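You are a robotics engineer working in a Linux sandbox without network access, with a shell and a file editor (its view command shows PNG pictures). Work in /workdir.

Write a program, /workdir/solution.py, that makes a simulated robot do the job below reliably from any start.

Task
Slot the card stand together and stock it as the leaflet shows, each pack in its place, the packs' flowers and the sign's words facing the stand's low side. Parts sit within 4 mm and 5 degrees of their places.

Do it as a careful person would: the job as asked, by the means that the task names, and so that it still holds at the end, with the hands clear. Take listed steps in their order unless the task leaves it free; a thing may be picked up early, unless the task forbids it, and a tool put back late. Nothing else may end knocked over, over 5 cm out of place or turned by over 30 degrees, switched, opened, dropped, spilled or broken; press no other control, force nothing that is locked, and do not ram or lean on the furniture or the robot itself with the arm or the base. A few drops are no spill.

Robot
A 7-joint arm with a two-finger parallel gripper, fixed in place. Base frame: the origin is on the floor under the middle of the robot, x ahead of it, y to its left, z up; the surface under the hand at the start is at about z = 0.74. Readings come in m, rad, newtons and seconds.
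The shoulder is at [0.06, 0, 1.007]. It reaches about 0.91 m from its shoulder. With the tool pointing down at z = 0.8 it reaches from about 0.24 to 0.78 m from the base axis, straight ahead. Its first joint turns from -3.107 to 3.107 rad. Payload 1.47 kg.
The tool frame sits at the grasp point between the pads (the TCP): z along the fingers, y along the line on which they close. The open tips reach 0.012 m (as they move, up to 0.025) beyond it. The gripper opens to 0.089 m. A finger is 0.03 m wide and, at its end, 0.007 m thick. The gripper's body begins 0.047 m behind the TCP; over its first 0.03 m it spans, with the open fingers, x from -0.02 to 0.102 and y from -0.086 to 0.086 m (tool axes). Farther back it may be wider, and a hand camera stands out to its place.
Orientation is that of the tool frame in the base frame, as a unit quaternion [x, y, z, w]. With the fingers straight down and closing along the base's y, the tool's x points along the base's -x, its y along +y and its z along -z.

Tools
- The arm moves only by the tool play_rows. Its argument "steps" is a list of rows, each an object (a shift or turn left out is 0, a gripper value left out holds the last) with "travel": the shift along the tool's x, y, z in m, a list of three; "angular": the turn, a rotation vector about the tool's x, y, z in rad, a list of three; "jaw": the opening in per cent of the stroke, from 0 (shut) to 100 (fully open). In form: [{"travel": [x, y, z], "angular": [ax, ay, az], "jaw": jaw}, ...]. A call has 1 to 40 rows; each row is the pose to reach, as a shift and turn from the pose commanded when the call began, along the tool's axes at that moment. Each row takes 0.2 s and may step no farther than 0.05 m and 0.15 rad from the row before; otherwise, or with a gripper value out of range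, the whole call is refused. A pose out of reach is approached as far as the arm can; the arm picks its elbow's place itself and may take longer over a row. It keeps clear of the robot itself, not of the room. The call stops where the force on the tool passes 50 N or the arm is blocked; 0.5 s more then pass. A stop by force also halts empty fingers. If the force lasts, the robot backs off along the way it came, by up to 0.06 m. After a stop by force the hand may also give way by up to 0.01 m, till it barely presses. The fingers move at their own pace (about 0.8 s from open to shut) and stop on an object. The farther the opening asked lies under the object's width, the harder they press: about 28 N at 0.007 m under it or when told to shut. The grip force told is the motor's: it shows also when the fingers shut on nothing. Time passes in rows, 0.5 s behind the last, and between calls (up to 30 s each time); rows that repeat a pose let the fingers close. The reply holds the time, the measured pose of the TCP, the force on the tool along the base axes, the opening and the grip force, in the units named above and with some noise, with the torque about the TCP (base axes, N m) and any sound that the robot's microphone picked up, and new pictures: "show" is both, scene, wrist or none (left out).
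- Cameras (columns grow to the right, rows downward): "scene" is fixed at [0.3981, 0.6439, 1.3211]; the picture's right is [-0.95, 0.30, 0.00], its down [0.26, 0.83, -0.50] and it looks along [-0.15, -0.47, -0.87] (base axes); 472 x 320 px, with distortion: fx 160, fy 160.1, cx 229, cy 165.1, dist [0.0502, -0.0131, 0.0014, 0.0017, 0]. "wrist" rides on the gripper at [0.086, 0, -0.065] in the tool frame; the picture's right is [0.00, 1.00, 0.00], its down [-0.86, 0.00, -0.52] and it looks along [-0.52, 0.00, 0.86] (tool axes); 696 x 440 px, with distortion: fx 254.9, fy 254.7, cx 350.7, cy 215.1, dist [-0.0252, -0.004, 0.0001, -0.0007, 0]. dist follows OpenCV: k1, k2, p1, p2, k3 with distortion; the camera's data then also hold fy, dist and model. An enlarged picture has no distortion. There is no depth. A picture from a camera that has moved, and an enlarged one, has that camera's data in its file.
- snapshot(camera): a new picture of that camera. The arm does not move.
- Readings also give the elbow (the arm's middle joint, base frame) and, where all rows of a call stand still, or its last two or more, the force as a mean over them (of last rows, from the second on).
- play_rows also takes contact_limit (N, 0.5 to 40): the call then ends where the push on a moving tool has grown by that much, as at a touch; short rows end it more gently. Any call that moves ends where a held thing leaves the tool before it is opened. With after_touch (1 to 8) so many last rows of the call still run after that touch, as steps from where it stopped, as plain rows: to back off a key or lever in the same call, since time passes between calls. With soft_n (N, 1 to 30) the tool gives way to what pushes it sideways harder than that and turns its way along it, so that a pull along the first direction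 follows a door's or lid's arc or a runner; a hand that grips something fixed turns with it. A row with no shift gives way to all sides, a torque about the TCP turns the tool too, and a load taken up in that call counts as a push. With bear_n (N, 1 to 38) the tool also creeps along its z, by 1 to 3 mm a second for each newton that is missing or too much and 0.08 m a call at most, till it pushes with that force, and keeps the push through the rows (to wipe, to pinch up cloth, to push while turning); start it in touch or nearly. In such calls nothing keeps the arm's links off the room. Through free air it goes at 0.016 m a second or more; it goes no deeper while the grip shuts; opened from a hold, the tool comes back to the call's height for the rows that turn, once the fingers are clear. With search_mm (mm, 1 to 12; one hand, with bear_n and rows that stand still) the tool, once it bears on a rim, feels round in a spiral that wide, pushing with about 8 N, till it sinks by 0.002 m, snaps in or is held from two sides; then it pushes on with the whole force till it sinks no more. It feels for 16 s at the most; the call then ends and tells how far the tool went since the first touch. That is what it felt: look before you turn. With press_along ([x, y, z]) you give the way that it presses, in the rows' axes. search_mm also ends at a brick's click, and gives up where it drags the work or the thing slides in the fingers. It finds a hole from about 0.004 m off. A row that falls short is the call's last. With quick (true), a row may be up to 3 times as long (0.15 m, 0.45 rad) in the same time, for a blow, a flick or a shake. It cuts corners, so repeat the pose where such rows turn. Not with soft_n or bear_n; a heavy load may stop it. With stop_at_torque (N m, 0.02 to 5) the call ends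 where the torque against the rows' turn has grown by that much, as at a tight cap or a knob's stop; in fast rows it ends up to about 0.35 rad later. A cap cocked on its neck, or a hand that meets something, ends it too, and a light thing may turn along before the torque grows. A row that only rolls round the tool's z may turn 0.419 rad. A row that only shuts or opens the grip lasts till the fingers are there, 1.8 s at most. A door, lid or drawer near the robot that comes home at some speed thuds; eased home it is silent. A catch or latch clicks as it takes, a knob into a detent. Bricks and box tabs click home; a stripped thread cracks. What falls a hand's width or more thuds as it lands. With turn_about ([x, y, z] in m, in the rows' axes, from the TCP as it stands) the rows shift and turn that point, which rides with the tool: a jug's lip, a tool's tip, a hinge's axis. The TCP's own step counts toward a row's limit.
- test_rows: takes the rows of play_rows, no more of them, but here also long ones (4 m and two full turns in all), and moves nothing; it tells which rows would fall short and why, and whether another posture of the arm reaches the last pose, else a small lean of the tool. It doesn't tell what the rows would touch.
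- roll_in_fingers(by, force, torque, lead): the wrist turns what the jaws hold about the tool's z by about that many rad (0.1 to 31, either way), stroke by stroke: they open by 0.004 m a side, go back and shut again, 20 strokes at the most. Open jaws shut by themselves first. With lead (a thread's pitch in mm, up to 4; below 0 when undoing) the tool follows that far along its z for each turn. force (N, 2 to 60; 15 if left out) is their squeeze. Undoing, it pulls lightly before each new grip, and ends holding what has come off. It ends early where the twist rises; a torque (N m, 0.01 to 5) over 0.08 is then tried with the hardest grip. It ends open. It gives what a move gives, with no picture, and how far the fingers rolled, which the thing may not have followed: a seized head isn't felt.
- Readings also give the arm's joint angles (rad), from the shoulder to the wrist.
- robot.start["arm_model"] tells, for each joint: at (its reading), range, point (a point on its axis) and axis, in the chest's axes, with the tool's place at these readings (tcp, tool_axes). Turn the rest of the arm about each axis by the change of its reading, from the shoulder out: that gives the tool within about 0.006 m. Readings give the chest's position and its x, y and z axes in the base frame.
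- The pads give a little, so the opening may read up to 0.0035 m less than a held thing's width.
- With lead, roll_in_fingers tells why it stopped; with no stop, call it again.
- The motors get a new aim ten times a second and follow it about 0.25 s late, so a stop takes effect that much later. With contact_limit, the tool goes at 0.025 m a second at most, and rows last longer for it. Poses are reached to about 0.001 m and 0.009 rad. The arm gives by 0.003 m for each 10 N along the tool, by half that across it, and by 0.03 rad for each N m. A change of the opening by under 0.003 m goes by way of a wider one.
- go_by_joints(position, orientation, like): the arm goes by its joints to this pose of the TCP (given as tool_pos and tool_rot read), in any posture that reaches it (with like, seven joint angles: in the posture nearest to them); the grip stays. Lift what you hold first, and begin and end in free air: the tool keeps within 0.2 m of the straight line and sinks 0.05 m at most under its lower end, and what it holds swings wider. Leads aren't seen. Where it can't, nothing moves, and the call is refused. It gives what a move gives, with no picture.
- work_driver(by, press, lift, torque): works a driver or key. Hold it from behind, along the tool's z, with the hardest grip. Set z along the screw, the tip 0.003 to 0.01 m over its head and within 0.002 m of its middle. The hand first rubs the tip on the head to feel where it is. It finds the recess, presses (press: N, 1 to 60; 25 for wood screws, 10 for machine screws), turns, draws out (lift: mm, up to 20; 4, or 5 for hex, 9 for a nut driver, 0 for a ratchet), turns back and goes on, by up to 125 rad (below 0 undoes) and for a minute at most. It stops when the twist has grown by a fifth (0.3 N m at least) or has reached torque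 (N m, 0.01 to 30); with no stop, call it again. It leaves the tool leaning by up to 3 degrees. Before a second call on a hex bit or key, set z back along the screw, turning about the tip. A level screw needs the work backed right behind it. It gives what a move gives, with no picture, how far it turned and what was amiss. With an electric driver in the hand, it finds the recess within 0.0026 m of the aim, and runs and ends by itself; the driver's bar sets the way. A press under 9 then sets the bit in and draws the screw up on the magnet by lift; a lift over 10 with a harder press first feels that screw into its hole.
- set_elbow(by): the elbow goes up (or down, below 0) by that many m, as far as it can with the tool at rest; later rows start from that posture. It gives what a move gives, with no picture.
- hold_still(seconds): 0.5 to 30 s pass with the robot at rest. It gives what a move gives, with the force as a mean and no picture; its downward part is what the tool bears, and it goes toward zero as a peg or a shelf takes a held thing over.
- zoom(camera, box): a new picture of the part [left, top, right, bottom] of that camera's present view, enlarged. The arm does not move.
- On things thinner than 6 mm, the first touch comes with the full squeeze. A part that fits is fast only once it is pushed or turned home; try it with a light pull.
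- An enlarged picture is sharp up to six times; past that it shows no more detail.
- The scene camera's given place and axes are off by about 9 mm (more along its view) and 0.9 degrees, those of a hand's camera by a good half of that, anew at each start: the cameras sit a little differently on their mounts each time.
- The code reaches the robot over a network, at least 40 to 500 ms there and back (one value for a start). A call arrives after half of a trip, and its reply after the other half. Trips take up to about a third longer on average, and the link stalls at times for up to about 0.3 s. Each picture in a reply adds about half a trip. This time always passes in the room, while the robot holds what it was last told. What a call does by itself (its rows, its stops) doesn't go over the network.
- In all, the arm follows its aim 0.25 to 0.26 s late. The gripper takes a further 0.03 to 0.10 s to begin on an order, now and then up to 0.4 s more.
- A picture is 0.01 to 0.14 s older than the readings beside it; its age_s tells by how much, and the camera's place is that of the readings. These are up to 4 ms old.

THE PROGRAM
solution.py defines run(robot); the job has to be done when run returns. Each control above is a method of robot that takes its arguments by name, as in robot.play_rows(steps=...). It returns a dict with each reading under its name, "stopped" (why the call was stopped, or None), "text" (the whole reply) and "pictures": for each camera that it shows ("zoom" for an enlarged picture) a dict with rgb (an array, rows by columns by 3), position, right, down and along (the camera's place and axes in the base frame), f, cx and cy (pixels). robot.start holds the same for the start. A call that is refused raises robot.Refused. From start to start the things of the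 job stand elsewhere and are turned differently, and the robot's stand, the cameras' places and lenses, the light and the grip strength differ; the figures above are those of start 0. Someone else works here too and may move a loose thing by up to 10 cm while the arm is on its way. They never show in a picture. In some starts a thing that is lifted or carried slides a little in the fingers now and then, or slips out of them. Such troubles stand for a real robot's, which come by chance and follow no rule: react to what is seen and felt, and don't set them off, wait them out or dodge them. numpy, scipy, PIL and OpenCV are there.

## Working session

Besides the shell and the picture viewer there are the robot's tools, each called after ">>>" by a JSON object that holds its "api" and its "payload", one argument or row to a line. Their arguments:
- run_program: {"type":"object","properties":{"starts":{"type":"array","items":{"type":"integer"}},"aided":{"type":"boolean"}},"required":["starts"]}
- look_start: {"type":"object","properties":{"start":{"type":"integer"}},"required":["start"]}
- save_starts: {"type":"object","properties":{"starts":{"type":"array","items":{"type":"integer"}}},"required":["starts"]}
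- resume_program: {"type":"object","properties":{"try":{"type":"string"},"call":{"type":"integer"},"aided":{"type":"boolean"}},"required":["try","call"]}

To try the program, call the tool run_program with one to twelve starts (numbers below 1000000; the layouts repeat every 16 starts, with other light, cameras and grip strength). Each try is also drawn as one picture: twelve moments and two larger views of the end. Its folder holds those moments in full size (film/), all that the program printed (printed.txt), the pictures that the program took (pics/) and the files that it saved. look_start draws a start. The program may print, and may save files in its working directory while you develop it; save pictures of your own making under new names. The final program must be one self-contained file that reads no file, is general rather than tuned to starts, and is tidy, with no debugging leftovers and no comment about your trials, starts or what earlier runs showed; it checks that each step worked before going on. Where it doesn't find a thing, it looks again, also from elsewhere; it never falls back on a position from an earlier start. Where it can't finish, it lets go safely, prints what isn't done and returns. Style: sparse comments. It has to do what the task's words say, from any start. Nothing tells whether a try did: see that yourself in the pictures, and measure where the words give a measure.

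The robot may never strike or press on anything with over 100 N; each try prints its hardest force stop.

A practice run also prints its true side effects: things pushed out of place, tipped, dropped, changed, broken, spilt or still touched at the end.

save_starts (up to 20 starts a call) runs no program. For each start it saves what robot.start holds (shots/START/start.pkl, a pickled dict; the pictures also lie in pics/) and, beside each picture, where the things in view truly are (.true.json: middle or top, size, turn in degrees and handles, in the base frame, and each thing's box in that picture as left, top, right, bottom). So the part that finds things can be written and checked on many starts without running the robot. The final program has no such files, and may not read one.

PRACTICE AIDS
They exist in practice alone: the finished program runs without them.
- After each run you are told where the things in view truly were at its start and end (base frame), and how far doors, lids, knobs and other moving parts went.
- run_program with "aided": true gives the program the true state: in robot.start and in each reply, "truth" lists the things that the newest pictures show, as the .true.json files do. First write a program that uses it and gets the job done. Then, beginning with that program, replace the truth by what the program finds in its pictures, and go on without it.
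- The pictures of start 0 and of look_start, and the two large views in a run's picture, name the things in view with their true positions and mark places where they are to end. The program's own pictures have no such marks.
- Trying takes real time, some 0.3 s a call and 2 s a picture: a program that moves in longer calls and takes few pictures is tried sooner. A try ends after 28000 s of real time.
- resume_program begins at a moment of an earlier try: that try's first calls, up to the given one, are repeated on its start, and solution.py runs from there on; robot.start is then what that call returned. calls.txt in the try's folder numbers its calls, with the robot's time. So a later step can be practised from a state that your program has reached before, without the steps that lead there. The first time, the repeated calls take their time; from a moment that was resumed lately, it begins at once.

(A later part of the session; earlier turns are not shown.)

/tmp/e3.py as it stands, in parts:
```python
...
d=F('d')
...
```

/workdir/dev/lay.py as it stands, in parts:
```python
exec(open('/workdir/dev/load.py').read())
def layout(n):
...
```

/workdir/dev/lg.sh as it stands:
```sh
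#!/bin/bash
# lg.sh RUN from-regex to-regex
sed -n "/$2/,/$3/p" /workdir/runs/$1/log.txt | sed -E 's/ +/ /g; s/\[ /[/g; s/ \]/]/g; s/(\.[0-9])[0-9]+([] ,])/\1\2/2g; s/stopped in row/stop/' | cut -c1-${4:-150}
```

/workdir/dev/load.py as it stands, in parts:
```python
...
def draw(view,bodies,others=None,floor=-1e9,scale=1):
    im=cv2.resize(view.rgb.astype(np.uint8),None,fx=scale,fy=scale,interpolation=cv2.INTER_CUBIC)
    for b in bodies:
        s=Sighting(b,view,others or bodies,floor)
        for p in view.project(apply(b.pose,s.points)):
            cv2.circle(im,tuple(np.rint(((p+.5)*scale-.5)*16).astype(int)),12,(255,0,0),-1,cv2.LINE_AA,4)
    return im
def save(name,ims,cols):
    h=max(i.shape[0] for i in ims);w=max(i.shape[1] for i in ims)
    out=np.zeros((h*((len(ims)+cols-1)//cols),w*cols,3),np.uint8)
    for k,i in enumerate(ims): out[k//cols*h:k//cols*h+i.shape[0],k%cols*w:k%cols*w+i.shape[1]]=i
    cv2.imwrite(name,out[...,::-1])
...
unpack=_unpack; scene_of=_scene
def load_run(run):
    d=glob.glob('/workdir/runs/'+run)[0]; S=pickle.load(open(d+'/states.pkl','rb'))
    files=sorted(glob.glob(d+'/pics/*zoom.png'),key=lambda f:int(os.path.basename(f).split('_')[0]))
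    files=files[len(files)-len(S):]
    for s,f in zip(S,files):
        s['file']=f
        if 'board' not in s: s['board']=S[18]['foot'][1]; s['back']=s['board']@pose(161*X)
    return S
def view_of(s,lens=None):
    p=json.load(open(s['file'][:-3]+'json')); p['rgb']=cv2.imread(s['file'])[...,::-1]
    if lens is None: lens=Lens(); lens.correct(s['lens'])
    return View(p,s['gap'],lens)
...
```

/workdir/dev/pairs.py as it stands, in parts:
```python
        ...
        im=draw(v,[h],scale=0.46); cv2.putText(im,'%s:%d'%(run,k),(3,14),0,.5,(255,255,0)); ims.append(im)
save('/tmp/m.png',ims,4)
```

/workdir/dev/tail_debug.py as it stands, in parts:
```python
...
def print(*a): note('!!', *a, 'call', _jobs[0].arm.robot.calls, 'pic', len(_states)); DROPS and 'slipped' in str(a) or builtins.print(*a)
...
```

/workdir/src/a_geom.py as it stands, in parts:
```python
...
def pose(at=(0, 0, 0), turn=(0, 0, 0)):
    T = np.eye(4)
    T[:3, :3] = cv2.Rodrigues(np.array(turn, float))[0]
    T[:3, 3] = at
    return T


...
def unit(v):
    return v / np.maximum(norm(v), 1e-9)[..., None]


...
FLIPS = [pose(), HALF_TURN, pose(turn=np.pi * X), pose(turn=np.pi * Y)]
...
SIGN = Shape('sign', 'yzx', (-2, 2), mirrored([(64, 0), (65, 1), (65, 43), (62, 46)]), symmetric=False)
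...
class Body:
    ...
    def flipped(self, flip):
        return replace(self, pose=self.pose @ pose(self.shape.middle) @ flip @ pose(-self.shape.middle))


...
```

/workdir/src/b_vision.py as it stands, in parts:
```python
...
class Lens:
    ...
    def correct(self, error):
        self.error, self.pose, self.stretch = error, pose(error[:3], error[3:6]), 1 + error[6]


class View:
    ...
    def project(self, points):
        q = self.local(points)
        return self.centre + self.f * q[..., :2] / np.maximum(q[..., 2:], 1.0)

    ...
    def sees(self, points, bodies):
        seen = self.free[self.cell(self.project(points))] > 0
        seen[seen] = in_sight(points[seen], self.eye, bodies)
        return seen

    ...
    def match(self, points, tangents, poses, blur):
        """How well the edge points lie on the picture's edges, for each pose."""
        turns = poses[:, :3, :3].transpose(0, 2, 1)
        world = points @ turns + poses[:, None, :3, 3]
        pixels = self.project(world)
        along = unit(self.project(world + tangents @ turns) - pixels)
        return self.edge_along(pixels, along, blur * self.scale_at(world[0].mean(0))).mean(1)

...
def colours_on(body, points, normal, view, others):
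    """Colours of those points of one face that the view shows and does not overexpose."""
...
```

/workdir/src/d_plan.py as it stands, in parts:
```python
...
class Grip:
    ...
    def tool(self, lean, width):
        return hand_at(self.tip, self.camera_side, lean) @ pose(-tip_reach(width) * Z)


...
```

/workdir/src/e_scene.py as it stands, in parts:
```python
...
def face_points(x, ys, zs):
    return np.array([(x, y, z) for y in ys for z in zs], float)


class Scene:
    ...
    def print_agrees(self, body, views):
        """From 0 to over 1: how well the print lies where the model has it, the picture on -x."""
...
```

```bash
cd /workdir; cat > dev/sum.py <<'E'
import sys,re,glob
for f in sorted(glob.glob('/workdir/runs/%s/log.txt'%sys.argv[1])):
    print(f.split('/')[-2]); cur=None; out=[]
    def flush():
        if cur and any(o[0] in 'I!T' for o in out):
            r=[]
            for o in out:
                if not r or r[-1].split('@')[0]!=o.split('@')[0]: r.append(o)
                else: r[-1]+='+'
            print(' ',cur+':',' '.join(r))
    for l in open(f):
        if re.match(r'[a-z ]+ [\d.]+ call \d+$',l): flush(); cur=re.sub(r' [\d.]+ call ',' c',l.strip()); out=[]
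        elif l.startswith('INJECT'): out.append('I%s/%s'%tuple(l.split()[1:]))
        elif l.startswith('!!') and ':' in l:
            m=l.split(':')[1]; k=[v for q,v in (('slipped','DROP'),('slid','slid'),('cannot get','NOHOLD'),('not where','gone'),('not close','MISGRIP'),('not get there','NOGO'),('not found','NOTFOUND'),('not go in','NOTIN'),('no room','NOROOM'),('in the way','INWAY'),('come free','STUCK')) if q in m]
            if k: out.append('!%s@%s'%(k[0],l.split()[-1]))
        elif l.startswith('  stray') and not (out and out[-1].startswith('stray')): out.append('stray'+l.split()[1]+'('+','.join('%d'%float(x) for x in re.findall(r'\[(.*?)\]',l)[0].split())+')('+','.join('%.1f'%float(x) for x in re.findall(r'\[(.*?)\]',l)[1].split())+')')
        elif l.startswith('  hold'): out.append(('F' if 'True' in l else 'turn'+l.split()[2]+'/')+l.split()[-1])
        elif l.startswith('  scoop'): out.append('scoop')
        elif 'TRUE SLIP' in l: out.append('T@')
        elif l.startswith('Traceback'): out.append('!CRASH')
    flush()
E
python3 dev/sum.py '020*'; grep -h elbow runs/020*/log.txt | cut -c1-150 | head -5
```

```text
020_start32
  front shelf c88: F15 I3/15 !DROP@33 stray0.94(-131,250,10)(-0.0,0.0,1.0) F15
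  middle shelf c160: F15 !gone@56 F7
  low panel c287: F0 I4/16 !DROP@103 stray0.93(-18,246,16)(1.0,0.0,-0.2) turn61.25/61 turn4/30 !MISGRIP@117 stray0.94(13,313,101)(0.0,-1.0,0.1) turn4/24 !NOGO@129 turn4/24 !NOGO@130 turn4/24 !NOGO@131 turn4/24 !NOGO@132 turn4/24 !NOGO@133
  front divider c437: F8 !gone@138 F8
  middle divider c474: F8 !gone@152 F8
  back divider c511: F8 !gone@166 F8
  green pack c569: F0 I8/15 !DROP@188 stray0.95(90,-119,28)(-1.0,0.1,0.0) turn74.25/5 turn74.25/45 F0
  front shelf c696: !NOHOLD@222++++++
020_start35
  front shelf c87: F15 I4/15 !DROP@33 stray0.96(-103,225,16)(0.7,-0.0,-0.7) turn20.75/45 F15
  back shelf c212: F15 T@ !slid@71 T@ F15
  front tall panel c273: F25 I11/15 !DROP@89 stray0.96(-8,35,98)(0.2,-0.0,1.0) F28
  middle tall panel c344: F25 I1/15 !DROP@111 stray0.94(50,279,41)(-0.8,-0.0,0.5) !NOHOLD@120++++++
  back tall panel c478: !NOHOLD@154+++++++
  low panel c596: !NOHOLD@189+++++++
  front divider c694: F8 I5/13 !DROP@223 stray0.91(-132,-101,7)(1.0,0.0,0.0) turn6/45 F8
  back divider c807: F8 I5/16 !DROP@254 stray0.96(-48,-156,27)(-0.0,-0.0,1.0) F8
  pink pack c871: F0 I17/21 !DROP@274 stray0.95(-99,17,20)(1.0,-0.0,0.3) turn74.25/16 turn74.25/45 !DROP@288 stray0.96(-97,186,50)(0.0,-0.0,1.0) F0
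  green pack c996: F0 I4/15 !DROP@306 stray0.96(112,-263,65)(-0.0,-0.0,-1.0) F0
  yellow pack c1059: F0 I5/19 !DROP@325 stray0.96(72,-384,22)(1.0,-0.0,0.0) !NOHOLD@334++++++
  blue pack c1187: F15 !gone@363 stray0.97(131,-367,53)(0.3,0.0,-1.0) turn74.25/0 !MISGRIP@374 turn74.25/0 T@ F0 !DROP@382 stray0.91(-40,-162,50)(-0.0,-0.0,-1.0) F0
  sign c1370: F40 !NOHOLD@422++++++
020_start36
  back shelf c136: F15 I1/15 !DROP@51 stray0.91(-35,277,10)(0.0,0.0,1.0) F15
  front tall panel c208: F25 I7/15 !DROP@74 stray0.93(30,156,94)(0.4,-0.7,0.6) F33
  middle tall panel c282: F25 I7/15 !DROP@96 stray0.95(69,131,54)(-0.0,0.1,1.0) F31
  back tall panel c350: F25 I5/15 !DROP@118 stray0.94(105,138,55)(-0.0,-0.1,1.0) F31
  front divider c438: F8 I5/13 !DROP@147 stray0.81(-118,-97,7)(-1.0,0.0,0.0) turn6/45 F8
  back divider c559: F9 I4/15 !DROP@182 stray0.86(-55,-160,27)(0.0,0.0,1.0) F8
  green pack c649: F0 I1/15 !DROP@210 stray0.93(118,-272,53)(0.0,-0.0,-1.0) F1
  yellow pack c718: F0 I6/21 !DROP@231 stray0.94(20,-390,23)(-1.0,-0.0,0.0) turn74.25/1 turn74.25/45 F0
  blue pack c831: F30 !NOGO@259 F30 !gone@261 stray0.96(130,-367,54)(-0.2,-0.0,-1.0) turn74.25/15 T@ F0
  purple pack c938: F0 I3/17 !DROP@288 stray0.92(25,-255,66)(0.0,-0.0,-1.0) F0
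  sign c1034: F40 I1/29 !DROP@318 stray0.93(-81,-340,24)(-0.1,0.0,1.0) F40
020_start38
  right side c66: F0 I19/27 !DROP@26 stray0.93(7,-303,116)(-0.1,1.0,-0.0) turn42.25/22 T@ turn6/30 F0
  front tall panel c269: F25 I4/15 !DROP@91 stray0.94(25,199,49)(-0.6,-0.1,0.8) F51 T@ !slid@102 F25 T@ !slid@110 F25
  back tall panel c419: F40 I7/15 !DROP@132 stray0.88(130,98,15)(-0.9,-0.0,0.3) !NOHOLD@141++++++
  front divider c553: F8 I0/13 !DROP@178 stray0.85(-132,-150,31)(0.0,0.0,1.0) F8 T@ !slid@189 F8
  middle divider c643: F8 I7/14 !DROP@202 stray0.89(-128,-104,7)(-1.0,0.0,0.0) turn6/0 turn6/30 F8
  back divider c751: F8 I7/15 !DROP@229 stray0.62(15,51,96)(-1.0,0.2,-0.0) !NOHOLD@263 stray0.9(-30,-125,26)(0.0,-0.0,1.0) F8 T@ !slid@279 F8
  pink pack c966: F15 T@++
  yellow pack c1018: F0 T@ !slid@314 T@ F0 T@ !slid@320 T@ F0 T@ !slid@329 T@ F0 T@ !slid@335 T@ F0
  purple pack c1176: F0 !gone@357 stray0.95(6,-278,59)(0.0,0.2,1.0) F10 !DROP@371 stray0.89(7,-271,54)(-0.0,0.0,-1.0) F0
  sign c1307: F40 !NOHOLD@403++++++
  elbow [0.803, 0.529, -0.567, 1.407, 0.284, 1.286, 2.567] None [-1.13  0.06  0.45] [ 0.  0. -0.]
  elbow [3.06, -1.096, -1.888, 2.464, 1.091, -1.588, -0.696] None [-0.38  0.49 -0.01] [-0.06  0.1   0.04]
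  elbow [1.772, 0.168, -0.846, 2.204, 1.119, 1.054, 1.007] None [-0.1   0.09 -0.12] [0. 0. 0.]
  elbow [-0.949, -0.262, 2.229, 1.756, -0.433, 1.536, 2.154] None [-1.15 -0.29  0.92] [-0.02  0.03 -0.04]
  elbow [1.065, 0.072, -0.728, 1.794, 0.438, 1.508, -2.108] None [-1.45 -1.02  0.11] [-0. -0. -0.]
```

```bash
cd /workdir; dev/lg.sh 020_start38 '^sign' 'pic 406' 130 | head -32; dev/lg.sh 020_start35 '^sign' 'pic 425' 130 | head -30; grep -h "orient sign" runs/020*/log.txt | head -0; for s in 32 35 36 38; do grep -m1 "orient sign" runs/020_start$s/log.txt; grep -m1 "^  sign" runs/020_start$s/log.txt; done
```

```text
sign 3062.1 call 1307
 hold True 4.0 18.0 [-0. 69.1 51.19] [104.0 -104.0 37.8] lean 40
 look 0.92 [0.1 0.2 -0.1] [0.0 0.0 0.0]
 gap 4.0 4.0 [1.6, 1.8, -0.4] [0.23 -0.3 0.3] [0.0 -0.0 -0.0]
 elbow [-1.431, -0.3, 2.6, 1.5, -0.4, 1.5, 2.1] None [0.3 -0.6 -1.5] [0.1 -0.0 0.0]
 watch 4 1.0
 held 0.91 [-0.1 0.3 -0.3] [0.2 0.0 -0.2]
 foot 0.92 [-0.2 -0.0 0.] [0. 0. 0.0]
 stuck 49.9
 down 48.8 21 [0.5, -0.2, -0.8] stop
 held 0.92 [-0.0 0.0 -0.0] [0.0 0.0 -0.0]
 foot 0.9 [0.29 0.2 -0.] [0. 0. 0.0]
 down 21.2 21 [-0.6, 0.4, 0.1] None
 held 0.93 [0.0 0.0 -0.0] [0.0 0.0 0.0]
 foot 0.87 [0.0 -0.0 -0.0] [0. 0. -0.1]
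 down 9.9 10 [0.6, 0.8, 0.0] None
 foot 0.93 [0.1 -0.1 -0.1] [0. 0. 0.1]
 seen 0.94 [-0.0 0.4 0.1] [-0.0 0.1 -0.0]
orient sign [0.95, 1.0, 0.9, 0.9]
hues []
!! sign: the hand cannot get hold of it call 1334 pic 403
 foot 0.94 [0.0 -0.0 -0.0] [0. 0. -0.]
 foot 0.94 [0.3 0.2 -0.0] [0. 0. 0.0]
 seen 0.95 [-0.2 0.4 0.2] [0.6 0.0 179.9]
 foot 0.96 [-0.3 0.1 0.4] [0. 0. -0.0]
 seen 0.96 [-0.2 -0.1 0.2] [0.5 0.4 179.9]
orient sign [1.097, 0.9, 0.9, 0.9]
hues []
!! sign: the hand cannot get hold of it call 1342 pic 406
sign 2826.3 call 1370
 hold True 4.0 18.0 [-0. 69.1 51.19] [104.0 -104.0 37.8] lean 40
 look 0.96 [0.3 0.3 -0.] [0.0 0.0 -0.0]
 gap 4.2 4.0 [0.5, 0.5, -0.7] [-0.52 -0.1 -0.5] [0.0 0.1 -0.1]
 elbow [-0.949, -0.2, 2.2, 1.7, -0.4, 1.5, 2.1] None [-1.1 -0.2 0.9] [-0.0 0.0 -0.0]
 watch 4 1.0
 held 0.93 [0.0 -0.0 0.1] [-0.0 0.0 -0.1]
 foot 0.93 [0.0 0.3 -0.0] [0. 0. -0.0]
 down 19.6 21 [-0.1, 0.2, -0.4] None
 watch 4 1.0
 held 0.86 [-0.0 -0.0 0.0] [-0.0 0.0 -0.1]
 foot 0.89 [0.0 -0.1 0.0] [0. 0. -0.]
 down 9.2 10 [2.6, -1.5, -0.1] None
 foot 0.96 [0.0 0.0 -0.1] [0. 0. 0.0]
 seen 0.96 [-0.0 0.3 0.1] [0.0 0.1 -0.]
orient sign [0.971, 1.1, 1.0, 1.0]
hues []
!! sign: the hand cannot get hold of it call 1394 pic 422
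 foot 0.96 [0.0 -0.0 -0.1] [0. 0. -0.0]
 foot 0.95 [-0.0 0.1 0.0] [0. 0. 0.0]
 seen 0.94 [-0.1 0.3 0.2] [-0.2 0.0 -179.9]
 foot 0.96 [0.0 -0.1 -0.0] [0. 0. -0.0]
 seen 0.95 [-0.2 0.1 0.0] [0.6 0.2 179.9]
orient sign [1.107, 0.9, 1.0, 1.0]
hues []
!! sign: the hand cannot get hold of it call 1402 pic 425
orient sign [1.03, 1.056]
  sign  0.89 [ -78.33 -339.13    1.23] [  0.79   0.02 179.96]
orient sign [1.064, 1.206]
  sign  0.92 [ -78.2  -338.89    1.65] [  0.41  -0.12 179.98]
orient sign [0.934, 0.945]
  sign  0.79 [ -78.23 -339.03    1.07] [  0.23  -0.18 179.9 ]
orient sign [1.013, 1.049]
  sign  0.87 [ -78.27 -338.81    1.85] [  0.79  -0.01 179.86]
```

```bash
cd /workdir && cat > /tmp/p.py <<'E'
exec(open('/workdir/dev/load.py').read())
cols,scale=int(sys.argv[1]),float(sys.argv[2]); ims=[]; C={}
for a in sys.argv[3:]:
    mark=a.endswith('m'); r,st,i=a.rstrip('m').split(':'); run='%03d_start%s'%(int(r),st)
    if run not in C: C[run]=load_run(run)
    s=C[run][int(i)]; v=view_of(s); B=O=[]
    if mark:
        sc=scene_of(s); B=sc.things; O=sc.bodies
        if s['held']: h=unpack(s['held']); h.pose=v.tool@s['in_hand']; B=B+[h]; O=O+[h]
    im=draw(v,B,O,scale=scale); cv2.putText(im,a,(3,12),0,.45,(255,255,0)); ims.append(im)
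save('/tmp/m.png',ims,cols)
E
cp /tmp/p.py dev/p.py; python3 dev/p.py 3 0.9 20:38:400m 20:38:402 20:35:420m 20:35:118 20:35:332 20:38:139 20:32:127 20:32:220m 20:32:137m
```

```text
(no output)
```

View /tmp/m.png

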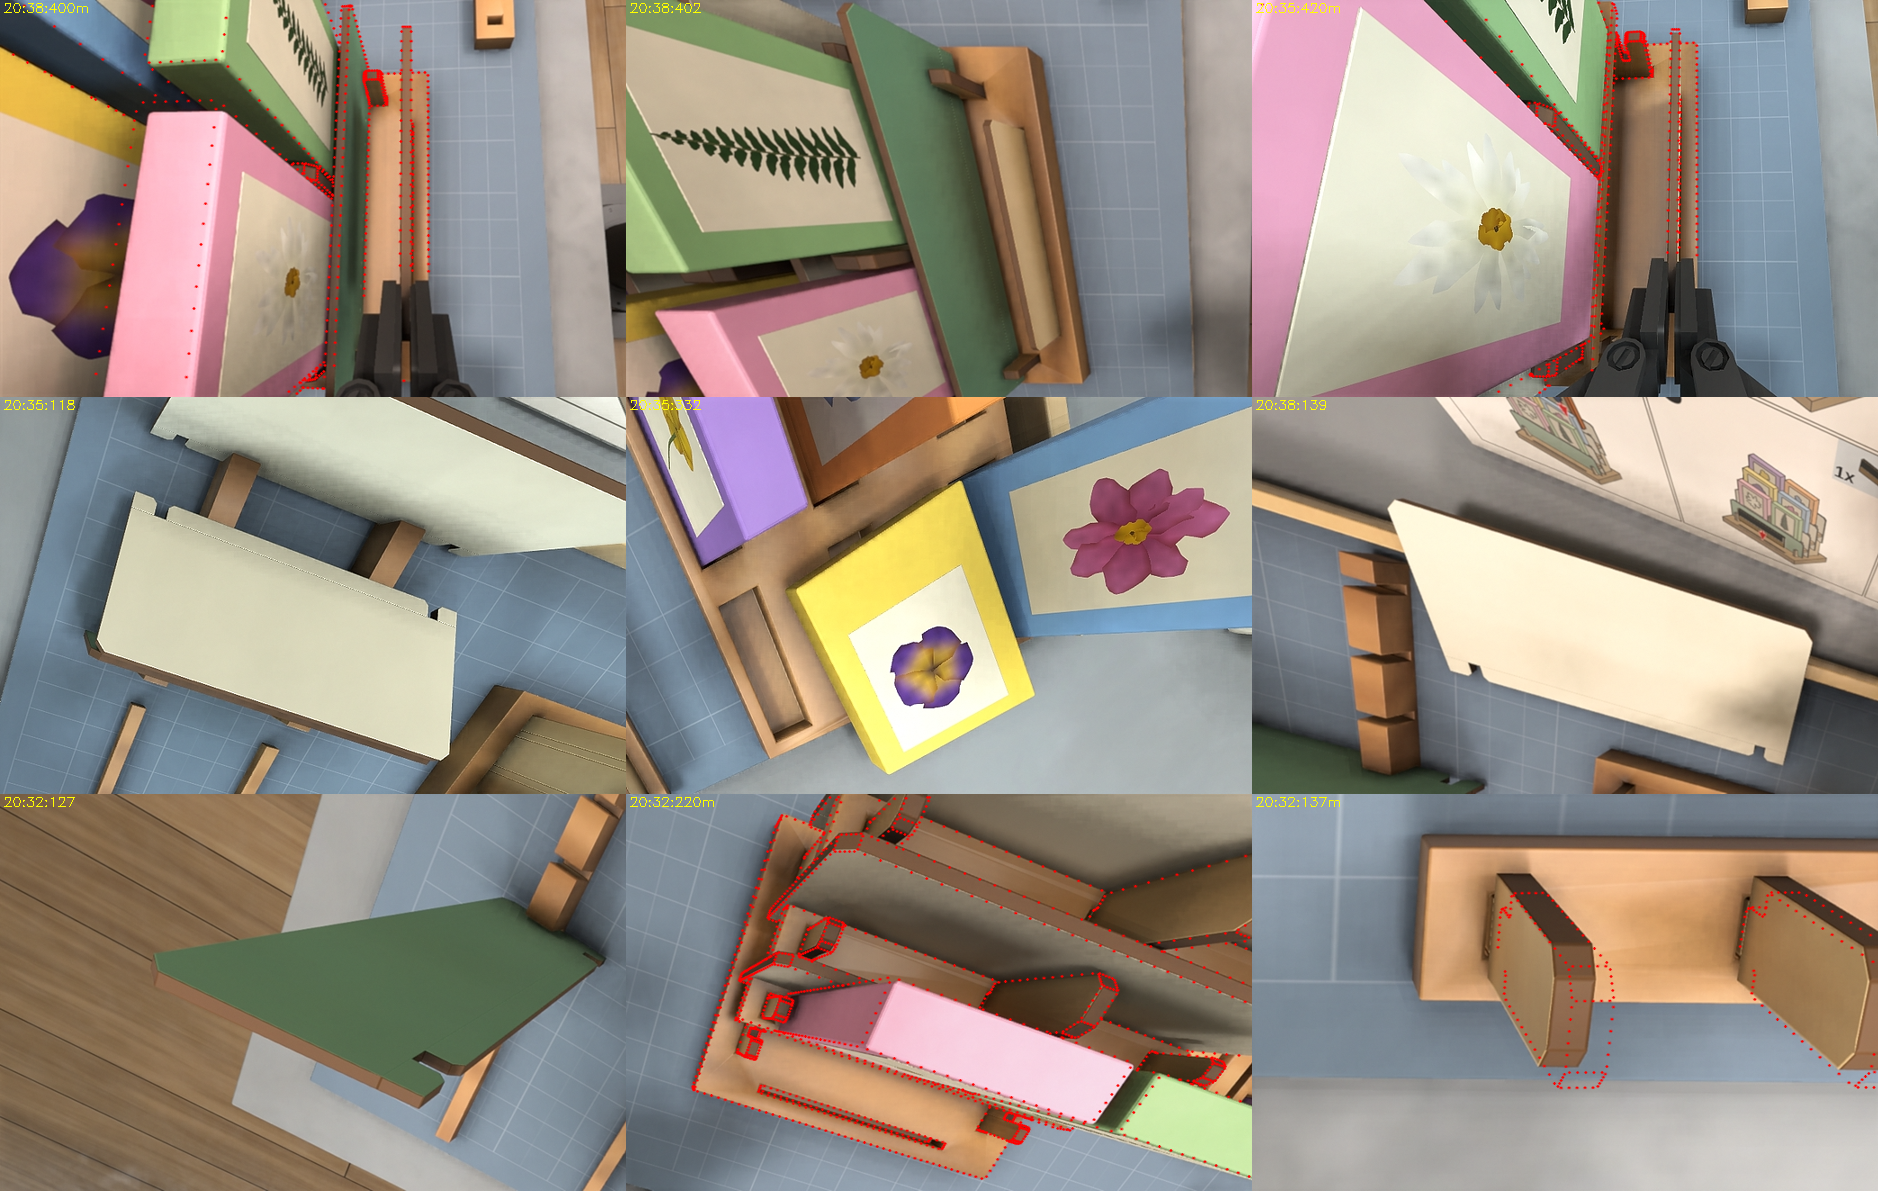

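```bash
cd /workdir && for s in runs/019*; do echo $s $(grep -m1 "orient sign" $s/log.txt) $(grep -m1 "^  sign" $s/log.txt); done 2>/dev/null; cat > /tmp/s1.py <<'E'
exec(open('/workdir/dev/load.py').read())
ims=[]
for run in ('020_start38','020_start35','019_start7'):
    S=load_run(run); sc=scene_of(S[19]); b=[b for b in sc.loose if b.shape is SIGN][0]; V=[view_of(s) for s in S[2:17]]
    for v in V: v.lens.correct(S[19]['lens'])
    for f in FLIPS[:2]:
        c=b.flipped(f); print(run,[(i,round(sc.print_agrees(c,[v]),2),round(unit(v.eye-c.middle)@-c.pose[:3,0],2)) for i,v in enumerate(V) if sc.print_agrees(c,[v])!=.45])
    V=[v for v in V if v.sees(b.points,[]).mean()>.5]; V.sort(key=lambda v:unit(v.eye-b.middle)@b.pose[:3,0])
    for v in V[:2]+V[-2:]:
        c=v.project(b.middle); ims.append(cv2.resize(cv2.getRectSubPix(v.rgb.astype(np.uint8),(200,140),tuple(c)),None,fx=2,fy=2))
save('/tmp/m.png',ims,4)
E
python3 /tmp/s1.py
```

```text
runs/019_start1 orient sign [0.883, 0.953] sign 0.74 [ -78.09 -340.16 1.99] [ -0.11 -0.1 179.99]
runs/019_start10 orient sign [0.876, 1.019] sign 0.73 [ -78.36 -339.74 1.22] [ -0.64 -1.24 179.63]
runs/019_start11 orient sign [1.041, 1.006] sign 0.9 [ -78.53 -339.4 1.51] [ 0.92 -0.18 -0.29]
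runs/019_start12 orient sign [0.997, 1.144] sign 0.85 [ -78.6 -339.38 1.38] [ -0.05 -1.34 179.66]
runs/019_start2 orient sign [0.971, 0.936] sign 0.83 [ -78.66 -339.62 1.23] [ 0.95 0.14 -0.37]
runs/019_start3 orient sign [0.926, 0.994] sign 0.78 [ -78.23 -339.56 1.56] [ -0.41 -1.16 179.89]
runs/019_start4 orient sign [0.837, 0.846] sign 0.69 [ -77.92 -339.8 2.31] [ -0.27 -0.27 179.9 ]
runs/019_start5 orient sign [0.912, 0.872] sign 0.77 [ -78.37 -340.09 1.96] [0.01 0.4 0. ]
runs/019_start6
runs/019_start7 orient sign [0.832, 0.981] sign 0.69 [ -78.18 -337.77 3.25] [ 0.24 -1.39 179.67]
runs/019_start8
runs/019_start9
020_start38 [(11, 0.32, 0.31), (12, 0.52, 0.39), (13, 0.9, 0.43)]
020_start38 []
020_start35 [(11, 1.0, 0.3), (12, 0.97, 0.37), (13, 0.85, 0.4)]
020_start35 []
019_start7 [(13, 0.73, 0.29), (14, 1.0, 0.36)]
019_start7 []
```

View /tmp/m.png

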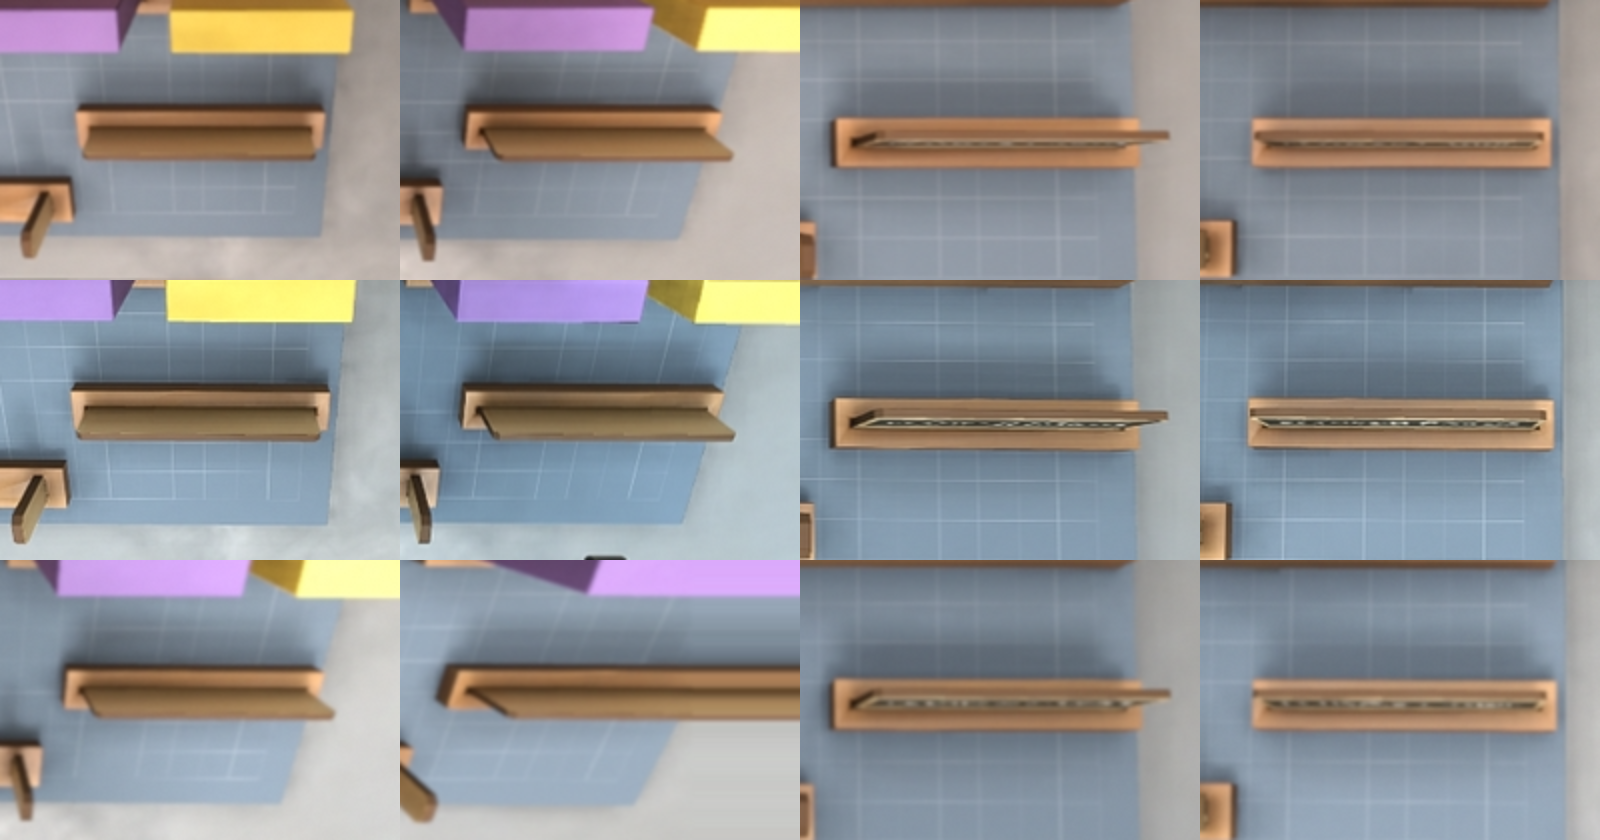

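```bash
cd /workdir && cat > /tmp/s2.py <<'E'
exec(open('/workdir/dev/load.py').read())
note=lambda *a:None
def tex(b,v,sc):
    c=colours_on(b,face_points(-2,range(-54,55,3),[29]),-X,v,sc.bodies)
    return round(float(abs(np.diff(np.log(c.sum(1)+20))).mean()),3) if len(c)>10 else None
for run in ('020_start38','020_start35','020_start36','019_start7','019_start4','019_start5','019_start2'):
    S=load_run(run); out=[[],[],[],[]]
    for i,s in enumerate(S):
        if 6<=i<16 or (s['step']=='sign' and 'glances' in s['who']):
            sc=scene_of(S[max(i+1,19) if i+1<len(S) else i]); b=[b for b in sc.things if b.shape is SIGN]
            if not b: continue
            b=b[0]; v=view_of(s); v.lens.correct(S[19]['lens']); first=replace(b)
            for k,f in enumerate(FLIPS):
                b.pose=first.flipped(f).pose; t=tex(b,v,sc)
                if t is not None: out[k//2].append(t)
    print(run,sorted(out[0]),'upside down',sorted(out[1])[-4:])
E
python3 /tmp/s2.py; dev/lg.sh 020_start32 '^low panel' 'pic 130' 130 | grep -v "^ foot\|hues\|orient"
```

```text
020_start38 [0.009, 0.01, 0.011, 0.011, 0.012, 0.013, 0.014, 0.016, 0.018, 0.035, 0.307] upside down [0.023, 0.028, 0.03, 0.034]
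020_start35 [0.009, 0.011, 0.013, 0.013, 0.013, 0.013, 0.013, 0.014, 0.016, 0.016, 0.531] upside down [0.032, 0.036, 0.041, 0.218]
020_start36 [0.009, 0.01, 0.012, 0.012, 0.023, 0.646, 0.654] upside down [0.018, 0.026, 0.137, 0.153]
019_start7 [0.008, 0.008, 0.562, 0.705] upside down [0.009, 0.018, 0.074, 0.137]
019_start4 [0.007, 0.01, 0.01, 0.013, 0.016, 0.017, 0.023, 0.023, 0.026, 0.035, 0.037, 0.038, 0.039, 0.04, 0.04, 0.042, 0.044, 0.045, 0.046, 0.046, 0.047, 0.047, 0.053, 0.065, 0.066, 0.067, 0.083, 0.1, 0.104, 0.715] upside down [0.098, 0.098, 0.102, 0.133]
019_start5 [0.009, 0.011, 0.012, 0.695, 0.759] upside down [0.013, 0.018, 0.16, 0.195]
019_start2 [0.01, 0.01, 0.01, 0.622] upside down [0.015, 0.015, 0.016, 0.171]
low panel 582.0 call 287
 hold True 4.0 18.0 [-0. 0. 75.05] [127.2 127.2 0.] lean 0
 look 0.93 [-0.2 0.0 0.0] [-0.0 0.1 -0.0]
 gap 4.0 4.0 [-0.2, 1.0, 1.3] [0.12 0.2 -0.8] [-0.1 0.0 0.1]
INJECT 4 16
!! low panel: it slipped out of the fingers call 297 pic 103
 board 0.84 [-0.0 0. -0.0] [-0. -0. 0.0]
 stray 0.93 [-18.0 246.4 16.3] [0.9 0. -0.2]
 stray 0.7 [-18.01 246.5 16.1] [-0.9 -0. 0.2]
 seen 0.97 [50.8 246.1 2.8] [-0.3 -104.4 -0.3]
 seen 0.94 [50.7 246.2 2.6] [-0.3 -104.3 -0.3]
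 seen 0.95 [50.7 246.2 2.5] [-0.3 -104.3 -0.3]
 hold False 61.25 73.2 [14.0 9.0 30.6] [87.7 -23.5 -23.5] lean 61
 gap 60.8 61.25 [0.3, 0.1, -0.2] [-0.0 -0.5 -0.2] [-0.3 -0.0 0.1]
 spot [13.83 299.2 101.2] [0.3 127.1 127.1]
 in hand 0.96 [-0.8 0.1 0.0] [0.6 0.2 0.]
 down -0.5 -3 [0.3, -0.8, 4.9] None
 set [-0.15 -0.4 1.0] [-0.2 0.0 -0.4] [0.3, -0.8, 4.9]
 seen 0.96 [46.6 301.4 80.8] [-3.9 125.4 125.3]
 seen 0.96 [47.0 301.3 80.3] [-3.7 125.3 125.3]
 seen 0.7 [44.52 301.4 80.9] [-0.9 124.2 124.3]
 seen 0.97 [47.0 301.2 80.3] [-3.5 125.2 125.1]
 hold False 4 16 [-0. 53.62 56.2] [90.7 -90.7 52.3] lean 30
 gap 0.0 4 [-0.4, 0.2, -0.1] [-0.4 -1.35 0.7] [-0.2 -0.0 0.2]
!! low panel: the fingers did not close on it as planned call 366 pic 117
 seen 0.08 [46.9 300.9 80.3] [-3.2 125.4 125.0]
 seen 0.26 [50.5 293.2 81.1] [-5.4 122.6 124.6]
 seen 0.27 [57.2 293.9 87.2] [-4.0 125.9 125.4]
 board 0.82 [4.8 1.1 0.3] [-0. 0. -0.7]
 stray 0.94 [13.3 313.8 101.3] [0. -0.9 0.1]
 stray 0.68 [13.3 313.8 101.0] [0. 0.9 -0.1]
 stray 0.56 [13.2 312.5 114.2] [0.0 0.9 -0.1]
 seen 0.97 [52.1 283.5 76.7] [-83.7 0.2 -0.2]
 seen 0.97 [52.3 283.7 76.7] [-83.7 0.0 -0.2]
 seen 0.98 [52.1 283.6 76.7] [-83.6 0.1 -0.3]
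 hold False 4 16 [0. -53.7 56.06] [-90.7 -90.7 -52.3] lean 24
!! low panel: the arm did not get there call 406 pic 129
 hold False 4 16 [0. -53.7 56.06] [-90.7 90.7 52.3] lean 24
!! low panel: the arm did not get there call 410 pic 130
```

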